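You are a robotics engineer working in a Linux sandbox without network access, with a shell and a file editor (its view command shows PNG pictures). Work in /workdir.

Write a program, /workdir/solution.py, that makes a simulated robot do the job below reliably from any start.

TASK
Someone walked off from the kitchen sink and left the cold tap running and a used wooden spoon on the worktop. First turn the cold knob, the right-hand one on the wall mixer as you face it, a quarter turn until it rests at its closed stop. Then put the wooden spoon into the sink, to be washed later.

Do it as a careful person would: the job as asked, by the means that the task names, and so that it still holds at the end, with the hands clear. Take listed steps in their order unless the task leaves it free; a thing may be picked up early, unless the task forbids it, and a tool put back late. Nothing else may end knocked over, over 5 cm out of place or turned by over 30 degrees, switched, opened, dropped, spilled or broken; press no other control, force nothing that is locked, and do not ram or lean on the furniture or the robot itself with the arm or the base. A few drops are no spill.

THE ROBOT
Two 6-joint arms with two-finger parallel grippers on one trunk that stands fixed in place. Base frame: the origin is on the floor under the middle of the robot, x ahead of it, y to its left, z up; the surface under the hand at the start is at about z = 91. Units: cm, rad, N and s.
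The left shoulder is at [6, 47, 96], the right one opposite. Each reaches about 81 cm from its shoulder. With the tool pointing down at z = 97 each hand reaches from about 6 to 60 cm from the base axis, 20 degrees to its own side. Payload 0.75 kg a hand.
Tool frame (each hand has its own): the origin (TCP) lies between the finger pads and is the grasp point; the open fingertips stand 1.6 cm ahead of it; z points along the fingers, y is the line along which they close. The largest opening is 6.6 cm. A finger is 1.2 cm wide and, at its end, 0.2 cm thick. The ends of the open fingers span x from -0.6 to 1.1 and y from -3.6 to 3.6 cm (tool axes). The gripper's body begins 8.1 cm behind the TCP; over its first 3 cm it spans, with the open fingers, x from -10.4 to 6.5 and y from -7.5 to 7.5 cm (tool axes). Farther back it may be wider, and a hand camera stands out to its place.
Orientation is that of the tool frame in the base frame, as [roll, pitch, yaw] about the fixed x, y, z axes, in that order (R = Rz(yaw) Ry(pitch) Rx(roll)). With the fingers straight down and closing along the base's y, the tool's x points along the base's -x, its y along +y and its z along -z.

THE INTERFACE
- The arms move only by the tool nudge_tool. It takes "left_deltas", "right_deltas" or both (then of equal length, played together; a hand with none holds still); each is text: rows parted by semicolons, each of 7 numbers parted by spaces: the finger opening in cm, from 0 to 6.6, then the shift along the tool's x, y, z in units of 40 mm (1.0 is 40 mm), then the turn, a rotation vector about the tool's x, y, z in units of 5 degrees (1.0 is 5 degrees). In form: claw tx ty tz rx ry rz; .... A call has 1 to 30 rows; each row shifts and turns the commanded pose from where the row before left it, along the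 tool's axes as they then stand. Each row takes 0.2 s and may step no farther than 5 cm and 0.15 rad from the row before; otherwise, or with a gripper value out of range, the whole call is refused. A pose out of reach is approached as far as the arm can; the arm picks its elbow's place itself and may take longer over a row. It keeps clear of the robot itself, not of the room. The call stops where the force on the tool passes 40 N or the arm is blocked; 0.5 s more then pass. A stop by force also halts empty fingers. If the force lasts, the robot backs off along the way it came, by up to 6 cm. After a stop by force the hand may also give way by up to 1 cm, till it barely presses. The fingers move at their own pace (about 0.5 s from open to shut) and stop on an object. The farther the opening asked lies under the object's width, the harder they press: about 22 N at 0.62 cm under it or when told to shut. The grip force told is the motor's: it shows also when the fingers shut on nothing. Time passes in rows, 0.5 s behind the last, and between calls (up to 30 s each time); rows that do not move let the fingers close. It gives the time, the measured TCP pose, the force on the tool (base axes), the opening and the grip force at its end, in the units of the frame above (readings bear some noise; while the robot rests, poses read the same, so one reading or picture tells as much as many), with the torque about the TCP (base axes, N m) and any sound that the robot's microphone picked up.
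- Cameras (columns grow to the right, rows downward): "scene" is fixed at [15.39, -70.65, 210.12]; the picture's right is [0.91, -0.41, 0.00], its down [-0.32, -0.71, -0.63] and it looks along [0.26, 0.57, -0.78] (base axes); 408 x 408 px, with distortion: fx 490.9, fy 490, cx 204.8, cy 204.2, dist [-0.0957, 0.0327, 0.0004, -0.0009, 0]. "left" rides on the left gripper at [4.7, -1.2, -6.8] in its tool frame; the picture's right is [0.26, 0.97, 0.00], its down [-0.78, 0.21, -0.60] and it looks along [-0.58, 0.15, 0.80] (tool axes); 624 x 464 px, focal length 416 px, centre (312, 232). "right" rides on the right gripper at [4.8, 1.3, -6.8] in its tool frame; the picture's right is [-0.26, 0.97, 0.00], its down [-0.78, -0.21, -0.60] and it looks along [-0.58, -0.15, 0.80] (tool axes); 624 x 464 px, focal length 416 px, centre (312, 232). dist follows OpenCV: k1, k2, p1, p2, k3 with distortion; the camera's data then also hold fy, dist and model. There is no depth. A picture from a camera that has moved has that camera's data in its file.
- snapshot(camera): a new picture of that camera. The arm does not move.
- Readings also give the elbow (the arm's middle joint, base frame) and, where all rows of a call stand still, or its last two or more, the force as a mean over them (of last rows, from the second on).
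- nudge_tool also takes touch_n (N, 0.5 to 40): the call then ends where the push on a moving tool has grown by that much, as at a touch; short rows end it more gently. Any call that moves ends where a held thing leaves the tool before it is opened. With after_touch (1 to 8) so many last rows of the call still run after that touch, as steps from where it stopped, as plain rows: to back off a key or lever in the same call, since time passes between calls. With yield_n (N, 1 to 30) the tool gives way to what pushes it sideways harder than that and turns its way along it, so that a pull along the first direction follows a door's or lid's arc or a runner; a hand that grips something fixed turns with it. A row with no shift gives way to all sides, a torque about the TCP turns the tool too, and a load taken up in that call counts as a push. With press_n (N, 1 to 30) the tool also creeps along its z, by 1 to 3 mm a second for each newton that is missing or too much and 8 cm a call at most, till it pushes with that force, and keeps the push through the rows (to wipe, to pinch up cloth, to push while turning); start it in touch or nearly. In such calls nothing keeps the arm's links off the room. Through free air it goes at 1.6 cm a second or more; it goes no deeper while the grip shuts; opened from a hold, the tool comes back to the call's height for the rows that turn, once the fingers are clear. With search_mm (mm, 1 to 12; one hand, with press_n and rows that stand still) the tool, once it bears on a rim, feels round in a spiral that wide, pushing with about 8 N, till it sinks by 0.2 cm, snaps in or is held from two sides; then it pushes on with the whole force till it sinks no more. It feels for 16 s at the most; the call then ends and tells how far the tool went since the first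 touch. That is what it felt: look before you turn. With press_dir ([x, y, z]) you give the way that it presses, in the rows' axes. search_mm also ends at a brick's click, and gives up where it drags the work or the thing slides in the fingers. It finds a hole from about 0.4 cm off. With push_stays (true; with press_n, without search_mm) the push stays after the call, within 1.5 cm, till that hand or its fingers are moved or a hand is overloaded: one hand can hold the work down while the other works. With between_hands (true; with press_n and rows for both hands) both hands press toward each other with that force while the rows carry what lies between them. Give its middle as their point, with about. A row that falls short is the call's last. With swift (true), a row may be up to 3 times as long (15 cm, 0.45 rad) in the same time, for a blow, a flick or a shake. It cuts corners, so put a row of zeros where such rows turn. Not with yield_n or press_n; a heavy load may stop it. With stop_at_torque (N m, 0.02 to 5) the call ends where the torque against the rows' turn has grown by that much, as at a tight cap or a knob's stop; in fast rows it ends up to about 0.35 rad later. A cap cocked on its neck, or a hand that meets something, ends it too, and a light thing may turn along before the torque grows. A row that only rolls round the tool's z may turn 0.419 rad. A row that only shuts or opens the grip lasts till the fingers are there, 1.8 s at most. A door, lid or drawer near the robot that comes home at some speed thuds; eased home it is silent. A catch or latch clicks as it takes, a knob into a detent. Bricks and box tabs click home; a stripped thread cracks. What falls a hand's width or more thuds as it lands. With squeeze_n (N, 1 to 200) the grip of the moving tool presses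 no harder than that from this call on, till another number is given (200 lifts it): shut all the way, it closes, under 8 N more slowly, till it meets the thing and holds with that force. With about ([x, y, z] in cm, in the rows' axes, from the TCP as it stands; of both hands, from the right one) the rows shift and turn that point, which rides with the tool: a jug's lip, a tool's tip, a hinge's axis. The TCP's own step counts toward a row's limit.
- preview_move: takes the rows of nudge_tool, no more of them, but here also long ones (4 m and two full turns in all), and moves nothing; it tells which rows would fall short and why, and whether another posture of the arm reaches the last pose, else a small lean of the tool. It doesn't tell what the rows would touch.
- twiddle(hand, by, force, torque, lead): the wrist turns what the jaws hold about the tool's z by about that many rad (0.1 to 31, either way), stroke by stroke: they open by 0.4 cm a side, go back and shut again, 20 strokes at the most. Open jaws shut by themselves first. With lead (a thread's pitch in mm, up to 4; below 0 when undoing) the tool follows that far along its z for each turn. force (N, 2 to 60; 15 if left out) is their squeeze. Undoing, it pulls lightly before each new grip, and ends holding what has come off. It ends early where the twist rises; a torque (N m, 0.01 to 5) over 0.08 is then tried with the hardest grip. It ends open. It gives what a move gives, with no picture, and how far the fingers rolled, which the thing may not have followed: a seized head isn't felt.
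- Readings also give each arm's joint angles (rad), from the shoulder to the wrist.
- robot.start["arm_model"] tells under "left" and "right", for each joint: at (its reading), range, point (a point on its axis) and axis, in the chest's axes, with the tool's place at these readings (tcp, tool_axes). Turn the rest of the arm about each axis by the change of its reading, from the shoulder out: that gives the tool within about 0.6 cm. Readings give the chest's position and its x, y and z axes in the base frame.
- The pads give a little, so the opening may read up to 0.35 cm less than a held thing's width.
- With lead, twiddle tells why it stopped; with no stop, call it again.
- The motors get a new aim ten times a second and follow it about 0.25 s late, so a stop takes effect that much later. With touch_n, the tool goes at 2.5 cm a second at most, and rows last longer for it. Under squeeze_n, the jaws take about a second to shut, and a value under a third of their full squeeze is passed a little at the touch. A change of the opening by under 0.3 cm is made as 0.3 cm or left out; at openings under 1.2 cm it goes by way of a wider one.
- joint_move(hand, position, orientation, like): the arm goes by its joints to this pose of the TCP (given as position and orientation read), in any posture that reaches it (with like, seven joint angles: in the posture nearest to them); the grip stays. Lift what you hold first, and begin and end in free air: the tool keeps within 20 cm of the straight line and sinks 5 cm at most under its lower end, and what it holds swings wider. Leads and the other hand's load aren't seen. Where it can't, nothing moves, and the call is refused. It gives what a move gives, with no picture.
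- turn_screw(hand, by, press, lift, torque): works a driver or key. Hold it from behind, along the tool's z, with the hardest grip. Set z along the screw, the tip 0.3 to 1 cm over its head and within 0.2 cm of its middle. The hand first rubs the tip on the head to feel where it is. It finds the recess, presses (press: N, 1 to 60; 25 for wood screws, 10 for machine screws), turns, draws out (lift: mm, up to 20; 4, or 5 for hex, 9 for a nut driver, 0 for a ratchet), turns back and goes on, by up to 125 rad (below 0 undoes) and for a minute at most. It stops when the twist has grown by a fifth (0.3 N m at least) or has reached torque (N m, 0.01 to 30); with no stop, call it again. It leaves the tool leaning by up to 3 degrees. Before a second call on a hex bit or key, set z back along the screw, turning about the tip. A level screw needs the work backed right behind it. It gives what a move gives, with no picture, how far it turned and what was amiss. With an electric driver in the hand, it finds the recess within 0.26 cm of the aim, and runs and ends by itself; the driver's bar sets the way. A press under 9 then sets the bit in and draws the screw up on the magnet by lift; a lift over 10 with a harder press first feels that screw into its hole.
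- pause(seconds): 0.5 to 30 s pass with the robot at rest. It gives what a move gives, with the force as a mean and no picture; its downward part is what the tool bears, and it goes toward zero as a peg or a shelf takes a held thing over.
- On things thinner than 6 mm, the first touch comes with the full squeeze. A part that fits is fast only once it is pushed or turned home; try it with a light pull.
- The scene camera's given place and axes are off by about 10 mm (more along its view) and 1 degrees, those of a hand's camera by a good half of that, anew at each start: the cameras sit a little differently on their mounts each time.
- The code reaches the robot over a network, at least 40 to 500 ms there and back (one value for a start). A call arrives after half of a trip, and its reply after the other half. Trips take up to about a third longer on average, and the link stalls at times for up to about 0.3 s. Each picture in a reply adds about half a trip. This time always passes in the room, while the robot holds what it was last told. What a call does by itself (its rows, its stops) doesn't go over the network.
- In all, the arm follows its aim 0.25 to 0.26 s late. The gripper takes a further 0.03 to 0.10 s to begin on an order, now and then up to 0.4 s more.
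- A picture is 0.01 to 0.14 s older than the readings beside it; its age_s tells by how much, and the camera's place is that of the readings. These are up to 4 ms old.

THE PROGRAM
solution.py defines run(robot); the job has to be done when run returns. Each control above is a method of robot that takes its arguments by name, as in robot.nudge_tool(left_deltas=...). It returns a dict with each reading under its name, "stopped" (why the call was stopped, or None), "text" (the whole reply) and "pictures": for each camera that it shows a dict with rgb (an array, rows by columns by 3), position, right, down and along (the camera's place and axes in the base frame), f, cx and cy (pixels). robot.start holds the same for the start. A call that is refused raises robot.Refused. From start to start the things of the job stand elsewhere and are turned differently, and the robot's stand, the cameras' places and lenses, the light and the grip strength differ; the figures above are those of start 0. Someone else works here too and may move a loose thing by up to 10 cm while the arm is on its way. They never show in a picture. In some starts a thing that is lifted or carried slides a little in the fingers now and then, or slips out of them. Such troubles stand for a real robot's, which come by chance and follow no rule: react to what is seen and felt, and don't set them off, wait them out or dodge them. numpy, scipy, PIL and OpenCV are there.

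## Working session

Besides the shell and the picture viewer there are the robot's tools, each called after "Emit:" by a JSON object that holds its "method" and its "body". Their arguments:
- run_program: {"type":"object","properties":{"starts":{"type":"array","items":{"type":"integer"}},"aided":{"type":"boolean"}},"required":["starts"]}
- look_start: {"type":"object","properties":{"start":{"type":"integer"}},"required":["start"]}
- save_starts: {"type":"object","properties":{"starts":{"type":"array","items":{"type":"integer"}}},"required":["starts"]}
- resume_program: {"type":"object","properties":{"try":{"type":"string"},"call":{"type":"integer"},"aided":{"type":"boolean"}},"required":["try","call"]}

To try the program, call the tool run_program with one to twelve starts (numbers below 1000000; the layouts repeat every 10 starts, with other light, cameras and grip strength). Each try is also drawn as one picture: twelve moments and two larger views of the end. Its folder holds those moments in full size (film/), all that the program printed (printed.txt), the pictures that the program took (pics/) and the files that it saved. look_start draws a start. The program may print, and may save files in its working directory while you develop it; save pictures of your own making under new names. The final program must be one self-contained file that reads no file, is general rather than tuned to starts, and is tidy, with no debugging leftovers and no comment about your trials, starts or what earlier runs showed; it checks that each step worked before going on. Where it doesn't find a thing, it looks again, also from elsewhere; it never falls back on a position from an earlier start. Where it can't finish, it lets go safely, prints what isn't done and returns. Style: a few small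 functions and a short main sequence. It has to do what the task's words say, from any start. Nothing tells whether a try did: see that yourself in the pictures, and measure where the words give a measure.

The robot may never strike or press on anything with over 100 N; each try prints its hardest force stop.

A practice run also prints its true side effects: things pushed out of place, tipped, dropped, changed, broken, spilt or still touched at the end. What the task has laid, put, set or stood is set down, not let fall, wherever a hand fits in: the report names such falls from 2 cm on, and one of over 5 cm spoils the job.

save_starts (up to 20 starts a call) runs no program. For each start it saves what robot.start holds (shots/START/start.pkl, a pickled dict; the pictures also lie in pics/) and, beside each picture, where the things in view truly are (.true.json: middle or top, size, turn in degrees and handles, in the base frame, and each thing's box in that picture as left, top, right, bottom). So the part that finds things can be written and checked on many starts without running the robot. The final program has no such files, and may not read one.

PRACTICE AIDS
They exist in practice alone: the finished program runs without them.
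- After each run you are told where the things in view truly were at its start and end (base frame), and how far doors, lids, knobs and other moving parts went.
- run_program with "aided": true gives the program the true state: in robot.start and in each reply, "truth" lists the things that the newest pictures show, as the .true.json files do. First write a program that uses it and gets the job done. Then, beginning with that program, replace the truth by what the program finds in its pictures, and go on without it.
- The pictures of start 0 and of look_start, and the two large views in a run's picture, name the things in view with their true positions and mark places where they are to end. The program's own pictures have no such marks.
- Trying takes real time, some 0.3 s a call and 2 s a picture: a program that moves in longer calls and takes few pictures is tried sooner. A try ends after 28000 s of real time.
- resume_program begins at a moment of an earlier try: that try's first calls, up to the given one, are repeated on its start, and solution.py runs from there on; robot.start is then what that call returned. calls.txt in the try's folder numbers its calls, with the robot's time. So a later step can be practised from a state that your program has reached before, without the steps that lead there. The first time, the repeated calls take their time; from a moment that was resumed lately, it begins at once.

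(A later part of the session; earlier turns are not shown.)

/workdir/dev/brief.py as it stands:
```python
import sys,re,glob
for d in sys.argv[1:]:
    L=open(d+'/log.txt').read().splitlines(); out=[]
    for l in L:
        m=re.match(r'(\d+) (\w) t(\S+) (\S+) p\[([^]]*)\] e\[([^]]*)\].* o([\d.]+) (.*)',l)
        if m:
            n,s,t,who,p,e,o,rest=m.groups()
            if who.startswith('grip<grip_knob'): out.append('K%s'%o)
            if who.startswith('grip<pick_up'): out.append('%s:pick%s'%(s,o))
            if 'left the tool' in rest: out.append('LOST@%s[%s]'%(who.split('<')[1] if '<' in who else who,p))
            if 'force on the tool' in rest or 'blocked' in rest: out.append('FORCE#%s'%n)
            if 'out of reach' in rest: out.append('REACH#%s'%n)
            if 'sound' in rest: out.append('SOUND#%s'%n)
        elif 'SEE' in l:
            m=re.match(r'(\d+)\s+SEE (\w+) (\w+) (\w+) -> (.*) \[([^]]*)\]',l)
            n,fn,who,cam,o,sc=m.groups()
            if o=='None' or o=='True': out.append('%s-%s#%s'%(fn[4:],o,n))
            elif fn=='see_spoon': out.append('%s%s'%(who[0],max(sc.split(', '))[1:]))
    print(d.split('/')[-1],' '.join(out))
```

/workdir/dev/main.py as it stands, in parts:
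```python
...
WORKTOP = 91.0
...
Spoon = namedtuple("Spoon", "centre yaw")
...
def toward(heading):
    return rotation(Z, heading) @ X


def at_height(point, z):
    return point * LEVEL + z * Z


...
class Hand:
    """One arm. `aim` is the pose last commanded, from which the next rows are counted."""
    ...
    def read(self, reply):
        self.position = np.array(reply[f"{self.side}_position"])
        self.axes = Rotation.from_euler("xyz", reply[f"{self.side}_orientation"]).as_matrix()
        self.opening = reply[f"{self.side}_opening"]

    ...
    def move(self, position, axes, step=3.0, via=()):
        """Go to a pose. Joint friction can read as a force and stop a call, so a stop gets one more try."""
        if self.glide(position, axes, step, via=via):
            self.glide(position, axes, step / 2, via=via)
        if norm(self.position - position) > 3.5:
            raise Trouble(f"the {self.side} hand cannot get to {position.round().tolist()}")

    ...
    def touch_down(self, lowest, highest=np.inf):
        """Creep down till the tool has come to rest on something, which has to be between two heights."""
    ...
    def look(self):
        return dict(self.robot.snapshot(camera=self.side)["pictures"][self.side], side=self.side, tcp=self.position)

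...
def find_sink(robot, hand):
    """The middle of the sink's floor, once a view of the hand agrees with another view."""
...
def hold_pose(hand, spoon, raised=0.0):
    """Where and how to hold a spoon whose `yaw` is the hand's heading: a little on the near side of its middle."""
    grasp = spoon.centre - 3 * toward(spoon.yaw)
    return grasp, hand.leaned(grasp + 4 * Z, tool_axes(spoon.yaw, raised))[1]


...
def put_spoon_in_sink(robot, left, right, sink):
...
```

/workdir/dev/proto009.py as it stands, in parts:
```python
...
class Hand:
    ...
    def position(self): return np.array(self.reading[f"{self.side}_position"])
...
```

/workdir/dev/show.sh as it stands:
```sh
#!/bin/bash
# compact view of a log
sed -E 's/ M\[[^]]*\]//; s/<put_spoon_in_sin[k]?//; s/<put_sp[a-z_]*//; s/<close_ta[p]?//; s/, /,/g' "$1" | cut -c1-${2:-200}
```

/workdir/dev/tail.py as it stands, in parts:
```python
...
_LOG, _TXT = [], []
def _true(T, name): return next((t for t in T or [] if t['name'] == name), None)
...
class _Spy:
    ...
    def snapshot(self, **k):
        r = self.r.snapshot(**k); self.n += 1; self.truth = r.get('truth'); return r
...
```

```bash
cd /workdir && python dev/brief.py runs/042_start*; dev/show.sh runs/042_start84/log.txt 210 | sed -n '62,95p'
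```

```text
042_start81 K3.98 K4.01 K4.01 g.65 f.96 h.53 l:pick0.98 LOST@carry[35.82, 22.69, 96.07] g.64 f.87 h.52 l:pick0.98 LOST@carry[29.49, 2.99, 95.15] g.8 f.78 h.67 r:pick1.04 REACH#86 f.97
042_start82 K3.94 K3.94 K3.94 g.61 f.98 h.73 l:pick1.06 f.92 h.49 r:pick0.98 f.98
042_start83 K4.07 K4.01 K4.01 K4.08 g.76 f.87 h.64 l:pick1.03 f.92 h.5 h.63 g.54 f.93 f.78 h.51 h.51 l:pick0.99 f.88 h.49 h.49 r:pick0.96 f.94
042_start84 K3.99 K3.97 K3.97 K4.01 g.72 f.96 h.76 l:pick1.05 f.89 h.54 r:pick1.05 f.88
042_start85 K3.96 K3.98 K4.02 K3.96 g.67 f.87 h.67 g.67 f.87 h.68 h.69 l:pick1.04 f.95 h.54 r:pick1.06 f.97
042_start86 K3.91 K3.88 K3.86 K3.95 g.59 f.94 h.48 g.7 f.9 h.73 l:pick1.06 f.89 h.51 r:pick0.99 f.94
042_start87 sink-None#3 K3.91 K3.91 K3.91 g.68 f.57 h.44 l:pick0.96 f.81 h.66 r:pick1.05 f.91
042_start88 K3.74 K3.85 K3.88 K3.92 g.59 f.9 h.53 l:pick0.98 f.95 h.73 h.72 r:pick1.05 f.88
042_start89 K3.96 K3.91 K3.93 g.73 f.9 h.65 l:pick0.99 f.8 h.47 h.48 r:pick0.97 f.94
042_start90 K3.78 K3.78 FORCE#19 K3.81 g.48 spoon-None#41 spoon-None#44 f.81 h.53 l:pick0.96 f.88 h.65 r:pick1.05 f.91
62 l t102.3 move<park p[29.32,3.2,97.02] e[0.3,0.2,-1.0] r[0.5,2.6,-0.2] F[1.0,0.9,-9.1] q[1.09,0.53,1.1,-0.01,1.55,-0.48] o3.86   
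63 l t103.5 move<park p[27.6,6.15,105.45] e[0.4,-0.5,-0.5] r[0.6,2.5,-0.3] F[1.0,2.0,-7.6] q[1.09,0.4,1.03,-0.01,1.74,-0.48] o6.55   
64 l t107.0 move<park p[30.21,46.61,116.5] e[0.1,-0.4,0.7] r[-0.1,0.9,0.5] F[-0.3,-0.5,-9.3] q[0.02,-0.31,1.54,0.0,1.94,0.0] o6.55   
65 r t110.2 move<find_spoon p[28.68,-16.44,110.98] e[-0.4,-0.4,0.2] r[1.0,0.7,0.7] F[-7.4,-10.6,-8.6] q[0.94,0.09,1.29,-0.02,1.76,-0.62] o6.59   
66   SEE see_spoon find_spoon right -> ([29.4,0.0,91.8],270) [0.89,0.32]
67 r t112.8 move<hover p[29.73,-3.92,98.5] e[0.3,-0.7,0.2] r[1.3,1.4,0.3] F[-8.5,-15.1,-4.5] q[1.07,0.47,1.16,-0.02,1.5,-0.49] o6.59   
68   SEE see_spoon hover right -> ([29.4,-0.4,91.8],270) [0.54]
69 r t114.5 move<pick_up p[29.87,-3.39,95.08] e[0.4,-0.2,0.6] r[1.4,0.8,0.3] F[2.5,2.3,5.9] q[1.08,0.49,1.23,-0.01,1.39,-0.49] o4.6   
70 r t116.7 touch_down<pick_up p[29.88,-3.35,92.79] e[0.4,-0.2,-1.6] r[1.4,0.7,0.2] F[3.1,5.2,11.6] q[1.08,0.51,1.28,-0.01,1.32,-0.49] o4.6   
71 r t119.0 touch_down<pick_up p[29.88,-3.35,92.79] e[0.4,-0.2,1.5] r[1.4,0.7,0.2] F[6.4,10.3,12.1] q[1.08,0.51,1.28,-0.01,1.32,-0.49] o4.6   
72 r t121.2 touch_down<pick_up p[29.88,-3.35,92.79] e[0.4,-0.2,1.5] r[1.4,0.7,0.2] F[4.8,9.2,12.0] q[1.08,0.51,1.28,-0.01,1.32,-0.49] o4.6   
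73 r t122.3 grip<pick_up p[29.82,-3.34,92.81] e[0.4,-0.2,1.5] r[1.4,0.7,0.2] F[0.5,0.3,8.6] q[1.08,0.51,1.28,-0.01,1.32,-0.49] o1.05   
74 r t123.5 move<carry p[29.96,-3.72,95.64] e[0.1,-0.4,-0.7] r[0.1,2.3,0.1] F[0.0,-3.3,-8.1] q[1.08,0.51,1.19,-0.03,1.45,-0.48] o1.05   
75 r t125.8 move<carry p[29.97,-3.64,96.39] e[0.1,-0.3,0.1] r[2.2,0.6,-0.1] F[-4.3,-7.8,-5.8] q[1.08,0.51,1.16,-0.04,1.48,0.38] o1.05   
76 r t128.2 move<carry p[49.52,-10.46,81.75] e[0.5,-0.3,2.9] r[1.5,-1.9,-0.7] F[-9.3,-10.3,10.3] q[0.71,0.88,0.98,-0.03,1.22,-0.01] o1.09   
77 r t130.5 touch_down p[49.63,-10.44,81.58] e[0.6,-0.3,2.8] r[1.5,-1.9,-1.0] F[0.6,-1.2,9.2] q[0.71,0.89,0.97,-0.03,1.22,-0.01] o1.09   
78 r t132.8 touch_down p[49.63,-10.45,81.57] e[0.6,-0.3,1.5] r[1.5,-1.9,-1.0] F[-0.6,-2.3,7.4] q[0.71,0.89,0.97,-0.03,1.22,-0.01] o1.09   
79 r t135.0 touch_down p[49.64,-10.45,81.55] e[0.6,-0.3,1.5] r[1.5,-1.9,-1.0] F[-1.6,-2.3,8.4] q[0.7,0.89,0.97,-0.03,1.22,-0.01] o1.09   
80 r t137.3 touch_down<let_go p[49.65,-10.45,81.54] e[0.7,-0.3,1.5] r[1.5,-1.9,-1.0] F[-0.7,-2.4,7.2] q[0.7,0.89,0.97,-0.03,1.22,-0.01] o1.09   
81 r t139.5 touch_down<let_go p[49.66,-10.46,81.53] e[0.7,-0.3,1.5] r[1.5,-1.9,-1.0] F[-1.0,-3.2,7.4] q[0.7,0.89,0.97,-0.03,1.22,-0.01] o1.09   
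82 r t141.4 grip<park<let_go p[49.65,-10.48,81.56] e[0.7,-0.4,1.5] r[1.5,-1.9,-1.7] F[-10.3,-8.4,-1.7] q[0.7,0.89,0.97,-0.03,1.22,-0.02] o3.86   
83 r t143.9 move<park<let_go p[48.77,-10.74,98.21] e[-0.2,-0.6,0.2] r[1.2,-0.1,0.2] F[-20.4,-18.7,-7.4] q[0.71,0.84,0.51,-0.02,1.77,0.0] o3.86   
84 r t145.3 move<park<let_go p[45.87,-12.98,104.18] e[0.1,-0.1,-1.8] r[1.3,1.8,0.3] F[1.3,0.7,-8.4] q[0.71,0.71,0.55,-0.02,1.9,0.0] o6.57   
85 r t148.6 move<park<let_go p[29.86,-47.17,116.02] e[-0.2,-0.2,0.2] r[0.2,-0.5,0.0] F[9.1,0.6,4.3] q[-0.0,-0.35,1.58,-0.01,1.9,-0.01] o6.57   
86 r t151.5 move<find_spoon p[38.58,-18.91,111.01] e[-0.6,-0.3,0.2] r[1.4,-0.4,0.6] F[-14.0,-12.5,-11.1] q[0.72,0.28,1.03,-0.02,1.83,0.02] o6.57   
87   SEE see_spoon find_spoon right -> ([52.0,-9.5,77.0],225) [0.43,0.88]
88 r t155.2 move p[29.85,-46.95,116.0] e[-0.2,0.0,0.2] r[0.1,-0.5,0.0] F[8.4,0.3,3.7] q[0.01,-0.35,1.58,-0.0,1.9,0.0] o6.57   
```

```bash
cd /workdir && dev/show.sh runs/042_start85/log.txt 210 | tail -22; grep -n -i "force\|stopp" runs/042_start90/log.txt | cut -c1-330
```

```text
72   SEE see_spoon find_spoon right -> ([29.3,0.0,91.8],270) [0.95,0.3]
73 r t117.7 move<hover p[29.61,-5.04,98.24] e[0.3,-0.9,0.0] r[1.3,2.2,-0.2] F[-5.7,-10.3,-1.0] q[1.04,0.35,1.36,0.05,1.31,-0.55] o6.6   
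74   SEE see_spoon hover right -> ([29.7,0.8,91.8],270) [0.54]
75 r t119.4 move<pick_up p[30.16,-3.53,94.88] e[0.4,-0.6,0.3] r[1.8,1.3,-0.3] F[3.4,3.3,6.5] q[1.04,0.41,1.37,0.05,1.21,-0.55] o4.6   
76 r t121.7 touch_down<pick_up p[30.14,-3.43,92.6] e[0.4,-0.5,-2.0] r[1.8,1.3,-0.2] F[4.2,5.5,11.6] q[1.04,0.44,1.42,0.05,1.14,-0.55] o4.6   
77 r t123.9 touch_down<pick_up p[30.14,-3.44,92.6] e[0.4,-0.5,1.5] r[1.8,1.3,-0.2] F[5.4,8.1,12.3] q[1.04,0.44,1.42,0.05,1.14,-0.55] o4.58   
78 r t126.2 touch_down<pick_up p[30.14,-3.44,92.6] e[0.4,-0.5,1.5] r[1.8,1.2,-0.2] F[4.5,6.5,12.3] q[1.04,0.44,1.42,0.05,1.14,-0.55] o4.58   
79 r t127.2 grip<pick_up p[30.03,-3.41,92.6] e[0.3,-0.5,1.5] r[1.7,1.2,-0.2] F[-6.8,-10.2,2.1] q[1.04,0.44,1.42,0.06,1.14,-0.55] o1.06   
80 r t128.4 move<carry p[30.18,-4.09,95.01] e[0.1,-0.7,-1.1] r[-0.1,3.7,-0.2] F[-0.7,-1.7,-9.9] q[1.05,0.44,1.33,0.02,1.28,-0.53] o1.06   
81 r t130.5 move<carry p[30.17,-4.01,95.64] e[0.1,-0.6,-0.5] r[2.7,1.9,-0.7] F[-2.5,-7.0,-7.8] q[1.09,0.43,1.32,-0.09,1.3,0.35] o1.06   
82 r t132.9 move<carry p[50.07,-6.96,81.3] e[0.8,-0.7,2.7] r[2.2,-0.7,-1.0] F[-12.5,-12.6,7.1] q[0.75,0.92,0.94,-0.04,1.12,-0.01] o1.12   
83 r t135.2 touch_down p[50.1,-6.93,81.18] e[0.8,-0.7,2.6] r[2.2,-0.7,-1.0] F[-7.2,-7.3,8.8] q[0.75,0.92,0.94,-0.04,1.12,-0.01] o1.1   
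84 r t137.4 touch_down p[50.12,-6.92,81.15] e[0.8,-0.7,1.5] r[2.2,-0.7,-1.0] F[-8.8,-10.6,7.6] q[0.75,0.92,0.94,-0.04,1.12,-0.01] o1.1   
85 r t139.7 touch_down<let_go p[50.15,-6.93,81.13] e[0.8,-0.7,1.5] r[2.2,-0.7,-1.0] F[-10.6,-12.2,6.9] q[0.75,0.92,0.93,-0.04,1.12,-0.01] o1.1   
86 r t141.9 touch_down<let_go p[50.18,-6.92,81.06] e[0.9,-0.7,1.4] r[2.1,-0.8,-1.1] F[-1.7,-2.7,8.2] q[0.75,0.92,0.93,-0.04,1.11,-0.01] o1.1   
87 r t142.9 grip<park<let_go p[49.87,-7.08,80.29] e[0.6,-0.9,0.7] r[1.9,0.1,-0.1] F[-0.7,-0.4,4.0] q[0.75,0.93,0.94,-0.04,1.11,0.01] o3.92   
88 r t145.6 move<park<let_go p[49.22,-6.9,98.37] e[0.1,-0.5,0.4] r[1.9,0.5,0.2] F[-18.7,-18.9,-7.0] q[0.76,0.9,0.4,-0.04,1.7,0.0] o3.92   
89 r t147.0 move<park<let_go p[45.62,-9.81,104.5] e[0.3,0.2,-1.4] r[1.9,1.8,-0.3] F[23.7,21.4,10.0] q[0.77,0.66,0.64,-0.04,1.73,0.0] o6.6   
90 r t150.5 move<park<let_go p[30.12,-46.68,116.51] e[0.1,0.4,0.7] r[1.1,-0.6,-0.4] F[7.5,0.1,3.1] q[0.03,-0.33,1.56,-0.02,1.92,0.01] o6.6   
91 r t153.5 move<find_spoon p[39.03,-16.16,110.45] e[-0.2,-0.5,0.5] r[2.0,0.4,0.6] F[-14.9,-14.2,-13.1] q[0.77,0.33,0.97,-0.04,1.8,0.01] o6.6   
92   SEE see_spoon find_spoon right -> ([53.1,-3.4,77.0],216) [0.36,0.97]
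93 r t157.3 move p[30.06,-46.97,116.77] e[0.0,0.1,1.0] r[1.3,-0.4,-0.2] F[8.3,1.1,4.2] q[0.02,-0.33,1.54,-0.03,1.93,0.01] o6.6   
19:19 r t30.7 turn_knob<close_tap p[73.12, -17.91, 112.0] e[0.0, 0.0, -0.7] r[0.7, 0.4, -33.6] F[-0.9, 0.8, 1.0] M[0.25, 0.03, 0.28] q[0.54, 0.76, 0.85, -1.58, 0.5, 1.54] o3.78  stopped in row 4 (right hand): the force on the tool passed its limit at 40 N (the reading 
29:29 r t47.5 turn_knob<close_tap p[72.81, -17.88, 111.9] e[-0.3, 0.0, -0.8] r[-0.3, -0.3, -10.1] F[-1.2, 0.1, -0.1] M[0.09, -0.14, 0.18] q[0.54, 0.74, 0.9, -1.67, 0.48, 1.89] o3.81  stopped in row 9 (right hand): the torque grew by the amount asked; the commanded pose is  
```

View /workdir/runs/042_start84/film.png

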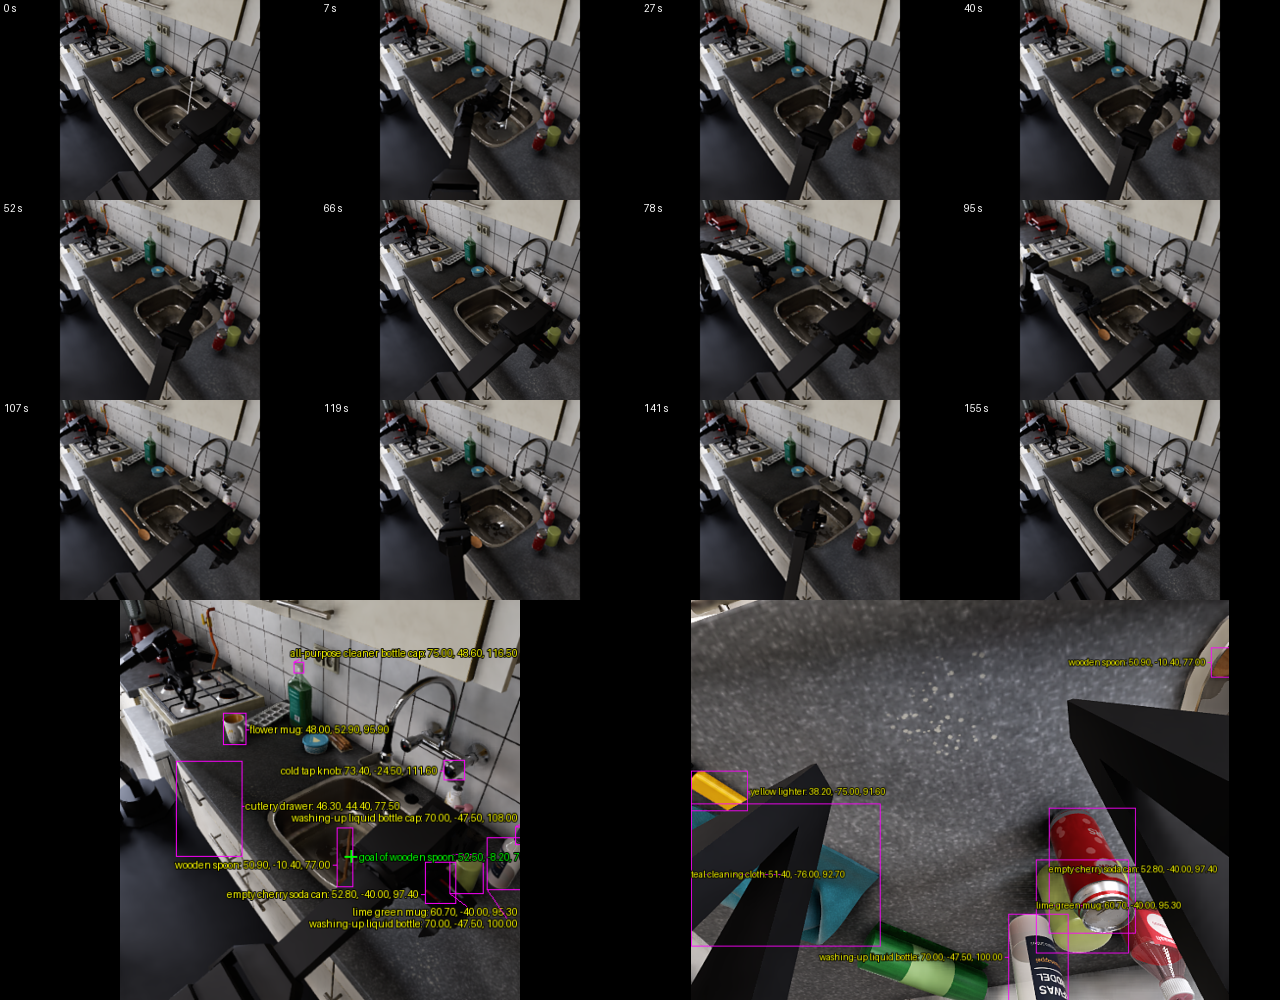

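```bash
cd /workdir && cp solution.py /tmp/solution_tail.py && cat > solution.py <<'EOF'
def run(robot):
    for cam in ("scene", "right"):
        r = robot.snapshot(camera=cam)
        for t in r.get("truth") or []:
            if t["name"] in ("wooden spoon", "kitchen sink"):
                print(cam, t)
    print(r["right_position"], r["right_orientation"], r["right_elbow"])
EOF
sed -n '72,82p' runs/042_start84/calls.txt | cut -c1-150
```

```text
72 121.2 s nudge_tool
73 122.3 s nudge_tool
74 123.5 s nudge_tool
75 125.8 s nudge_tool
76 128.2 s nudge_tool
77 130.5 s nudge_tool
78 132.8 s nudge_tool
79 135.0 s nudge_tool
80 137.3 s nudge_tool
81 139.5 s nudge_tool
82 141.4 s nudge_tool
```

Emit:
{"method": "resume_program", "body": {"try": "042_start84", "call": 79, "aided": true}}

```text
start 84: the program crashed; ended at 136 s after 2 calls; force stops 0; side effects: wooden spoon is still touched; picture: runs/043_start84/film.png
truly, at the start (base frame, cm): cold tap knob middle [73.4, -24.5, 111.6], turned to 90.0 degrees (shut 0.0, open 120.0); wooden spoon middle [43.0, 28.3, 91.8], turned 13.0 degrees; kitchen sink top [52.5, -8.2, 76.2], turned -90.0 degrees; flower mug middle [48.0, 52.9, 95.9], turned -90.0 degrees; empty cherry soda can middle [52.8, -40.0, 97.4], turned -145.0 degrees; lime green mug middle [60.7, -40.0, 95.3], turned 125.0 degrees; yellow lighter middle [38.2, -75.0, 91.6], turned -152.0 degrees; washing-up liquid bottle cap middle [70.0, -47.5, 108.0], turned -135.0 degrees; cutlery drawer middle [46.3, 44.4, 77.5], slid to 0.0 (shut 0.0, open 38.0); teal cleaning cloth middle [51.4, -76.0, 92.7], its own corners [[56.3, -78.4, 91.3], [42.8, -84.4, 93.5], [38.3, -79.6, 91.3], [54.7, -63.7, 91.3]], 39% lying open; washing-up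 liquid bottle middle [70.0, -47.5, 100.0], turned -135.0 degrees; red hand soap bottle pump middle [71.1, -32.1, 104.8], slid to -0.0 (shut 0.0, open 1.3)
truly, at the end (base frame, cm): cold tap knob middle [73.4, -24.5, 111.6], turned to -0.0 degrees (shut 0.0, open 120.0); wooden spoon middle [47.1, -13.7, 82.1], turned -137.0 degrees; sink stopper middle [75.8, -12.2, 92.3], turned -90.0 degrees; flower mug middle [48.0, 52.9, 95.9], turned -90.0 degrees; small steel tray middle [77.2, 2.8, 93.1], turned -94.0 degrees; empty cherry soda can middle [52.8, -40.0, 97.4], turned -145.0 degrees; red hand soap bottle middle [71.5, -32.5, 96.7], turned -130.0 degrees; white hand soap bottle middle [78.0, -25.0, 97.1], turned -140.0 degrees; lime green mug middle [60.7, -40.0, 95.3], turned 125.0 degrees; red hand soap bottle pump middle [71.1, -32.1, 104.8], slid to -0.0 (shut 0.0, open 1.3); hot tap knob middle [73.4, -9.2, 111.6], turned to 0.0 degrees (shut 0.0, open 120.0); white hand soap bottle pump middle [77.6, -24.6, 105.5], slid to -0.0 (shut 0.0, open 1.3); sink cupboard door middle [27.1, -9.7, 45.4], turned to 0.0 degrees (shut 0.0, open 100.0); cutlery drawer middle [46.3, 44.4, 77.5], slid to 0.0 (shut 0.0, open 38.0); all-purpose cleaner bottle cap middle [75.0, 48.6, 116.5], turned -88.0 degrees; washing-up liquid bottle middle [70.0, -47.5, 100.0], turned -135.0 degrees
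truly, parts that move: cold tap knob turns from 0 (shut) to 120 (open) degrees: 90 at the start, 0 to 90 on the way, -0 at the end; cutlery drawer slides from 0 (shut) to 380 (open) mm: 0 at the start, 0 to 0 on the way, 0 at the end; red hand soap bottle pump slides from 0 (shut) to 13 (open) mm: -0 at the start, -0 to -0 on the way, -0 at the end; swan neck spout turns from -60 (shut) to 70 (open) degrees: 0 at the start, 0 to 0 on the way, 0 at the end; hot tap knob turns from 0 (shut) to 120 (open) degrees: 0 at the start, 0 to 0 on the way, 0 at the end; white hand soap bottle pump slides from 0 (shut) to 13 (open) mm: -0 at the start, -0 to -0 on the way, -0 at the end; sink cupboard door turns from 0 (shut) to 100 (open) degrees: 0 at the start, 0 to 0 on the way, 0 at the end
scene {'name': 'wooden spoon', 'centre': [47.1, -13.7, 82.1], 'size': [29.9, 4.8, 1.6], 'yaw': -137.0, 'tilt': 21, 'foot_top_z': [75.9, 88.3], 'handles': [[51.1, -9.9, 79.8]]}
right {'name': 'wooden spoon', 'centre': [47.1, -13.7, 82.1], 'size': [29.9, 4.8, 1.6], 'yaw': -137.0, 'tilt': 21, 'foot_top_z': [75.9, 88.3], 'handles': [[51.1, -9.9, 79.8]]}
Traceback (most recent call last):
  File "solution.py", line 7, in run
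    print(r["right_position"], r["right_orientation"], r["right_elbow"])
          ~^^^^^^^^^^^^^^^^^^
KeyError: 'right_position'
```

```bash
cd /workdir && cat dev/main.py dev/tail.py > solution.py && cat /tmp/ld.py; ls runs/042_start84/pics runs/042_start85/pics runs/042_start84/film
```

```text
import pickle,sys,numpy as np,cv2
sys.path.insert(0,'/workdir/dev')
import main as M
class U(pickle.Unpickler):
    def find_class(self,m,n):
        if n=='Spoon': return M.Spoon
        return super().find_class(m,n)
def load(p): return U(open(p,'rb')).load()
runs/042_start84/film:
00_0s.png
01_7s.png
02_27s.png
03_40s.png
04_52s.png
05_66s.png
06_78s.png
07_95s.png
08_107s.png
09_119s.png
10_141s.png
11_155s.png

runs/042_start84/pics:
000_left.json
000_left.png
000_right.json
000_right.png
000_scene.json
000_scene.png
001_scene.json
001_scene.png
003_right.json
003_right.png
006_right.json
006_right.png
008_right.json
008_right.png
010_right.json
010_right.png
013_right.json
013_right.png
049_right.json
049_right.png
052_scene.json
052_scene.png
054_left.json
054_left.png
057_left.json
057_left.png
083_right.json
083_right.png
086_right.json
086_right.png
110_right.json
110_right.png

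runs/042_start85/pics:
000_left.json
000_left.png
000_right.json
000_right.png
000_scene.json
000_scene.png
001_scene.json
001_scene.png
003_right.json
003_right.png
006_right.json
006_right.png
008_right.json
008_right.png
010_right.json
010_right.png
013_right.json
013_right.png
047_right.json
047_right.png
050_scene.json
050_scene.png
052_left.json
052_left.png
055_left.json
055_left.png
058_scene.json
058_scene.png
060_left.json
060_left.png
063_left.json
063_left.png
065_left.json
065_left.png
090_right.json
090_right.png
092_right.json
092_right.png
115_right.json
115_right.png
```

```bash
cd /workdir && python - <<'EOF'
import cv2, numpy as np
fs=['runs/042_start84/pics/083_right.png','runs/042_start84/pics/086_right.png','runs/042_start84/film/09_119s.png',
    'runs/042_start85/pics/090_right.png','runs/042_start85/pics/092_right.png']
import glob
print(sorted(glob.glob('runs/042_start85/film/*')))
fs.append(sorted(glob.glob('runs/042_start85/film/*'))[9])
ims=[cv2.resize(cv2.imread(f),(468,348)) for f in fs]
cv2.imwrite('/tmp/m84.png',np.vstack([np.hstack(ims[:3]),np.hstack(ims[3:])]))
EOF
```

```text
['runs/042_start85/film/00_0s.png', 'runs/042_start85/film/01_7s.png', 'runs/042_start85/film/02_27s.png', 'runs/042_start85/film/03_38s.png', 'runs/042_start85/film/04_55s.png', 'runs/042_start85/film/05_63s.png', 'runs/042_start85/film/06_79s.png', 'runs/042_start85/film/07_90s.png', 'runs/042_start85/film/08_108s.png', 'runs/042_start85/film/09_122s.png', 'runs/042_start85/film/10_146s.png', 'runs/042_start85/film/11_157s.png']
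```

View /tmp/m84.png

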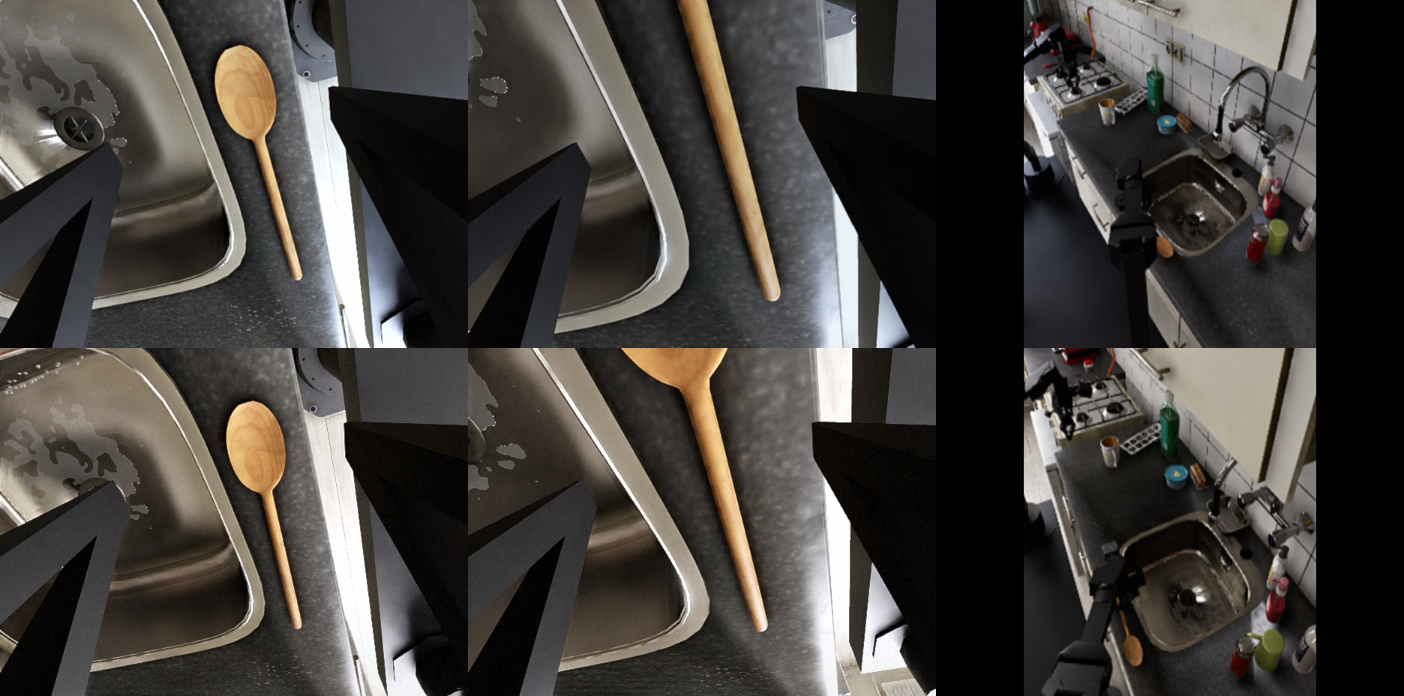

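```bash
cd /workdir && cat dev/only_spoon.py; cat > dev/collect_grasp.py <<'EOF'

# ---- dev: pictures with the fingers down at several places along the handle ----
_pick_up = pick_up
def pick_up(hand, spoon, raised):
    rng = np.random.default_rng(int(abs(hand.position[0]) * 100))
    for k, shift in enumerate((rng.uniform(4, 9), rng.uniform(-2.2, 1.5), 0.0)):
        s = Spoon(spoon.centre + shift * toward(spoon.yaw), spoon.yaw)
        grasp, axes = hold_pose(hand, spoon, raised)
        grasp = grasp + shift * toward(spoon.yaw)
        if k == 0 and abs((_true(_SPY.truth, 'wooden spoon') or {'yaw': spoon.yaw})['yaw'] - spoon.yaw + 180) % 360 - 180 < 90 and np.cos(np.radians((_true(_SPY.truth, 'wooden spoon') or {'yaw': spoon.yaw})['yaw'] - spoon.yaw)) > 0:
            shift = -shift; s = Spoon(spoon.centre + shift * toward(spoon.yaw), spoon.yaw); grasp = hold_pose(hand, spoon, raised)[0] + shift * toward(spoon.yaw)
        height = WORKTOP - min(axes[2] @ tip for tip in ([1.1, 0, 1.6], [-0.6, 0, 1.6]))
        hand.claw = 4.6
        try:
            hand.move(at_height(grasp - 0.9 * axes[:, 2], height + 3.5), axes, step=2)
            hand.move(at_height(grasp - 0.9 * axes[:, 2], height + 1.8), axes, step=1)
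            hand.touch_down(height - 1.5, height + 3)
            pic = hand.look()
            _LOG.append(dict(fn='grasp', picture=pic, spoon=tuple(s), truth=_SPY.truth, axes=hand.axes, shift=shift, raised=raised))
        except Trouble as t:
            print('collect', t)
        hand.move(at_height(hand.aim[0], height + 3.5), axes, step=2)
    _pick_up(hand, spoon, raised)
EOF
cat dev/main.py dev/only_spoon.py dev/collect_grasp.py dev/tail.py > solution.py; python -c "import ast;ast.parse(open('solution.py').read())"
```

```text
def run(robot):
    left, right = Hand(robot, "left"), Hand(robot, "right")
    put_spoon_in_sink(robot, left, right, np.array([52.3, -7.6, 76.2]))
    print("done")
```

```bash
cd /workdir && cat > dev/collect_grasp.py <<'EOF'

# ---- dev: pictures with the fingers down at several places along the handle ----
_pick_up = pick_up
def pick_up(hand, spoon, raised):
    rng = np.random.default_rng(int(abs(hand.position[0]) * 100))
    t = _true(_SPY.truth, 'wooden spoon')
    bowl_far = t is not None and np.cos(np.radians(t['yaw'] - spoon.yaw)) > 0
    shifts = [rng.uniform(4, 9) * (-1 if bowl_far else 1), rng.uniform(-1.5, 1.5)]
    if hand.side == 'right': shifts.append(rng.uniform(2, 5) * (-1 if bowl_far else 1))
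    for shift in shifts:
        s = Spoon(spoon.centre + shift * toward(spoon.yaw), spoon.yaw)
        grasp, axes = hold_pose(hand, spoon, raised)
        grasp = grasp + shift * toward(spoon.yaw)
        height = WORKTOP - min(axes[2] @ tip for tip in ([1.1, 0, 1.6], [-0.6, 0, 1.6]))
        hand.claw = 4.6
        try:
            hand.move(at_height(grasp - 0.9 * axes[:, 2], height + 3.5), axes, step=2)
            hand.move(at_height(grasp - 0.9 * axes[:, 2], height + 1.8), axes, step=1)
            hand.touch_down(height - 1.5, height + 3)
            pic = hand.look()
            _LOG.append(dict(fn='grasp', picture=pic, spoon=tuple(s), truth=_SPY.truth, axes=hand.axes, shift=shift, raised=raised, bowl_far=bowl_far))
        except Trouble as e:
            print('collect', e)
        hand.move(at_height(hand.aim[0], height + 3.5), axes, step=2)
    _pick_up(hand, spoon, raised)

def run(robot):
    left, right = Hand(robot, "left"), Hand(robot, "right")
    sink = find_sink(robot, right); right.move(*right.home)
    put_spoon_in_sink(robot, left, right, sink)
    print("done")
EOF
cat dev/main.py dev/collect_grasp.py dev/tail.py > solution.py; python -c "import ast;ast.parse(open('solution.py').read())"
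```

```text
(no output)
```

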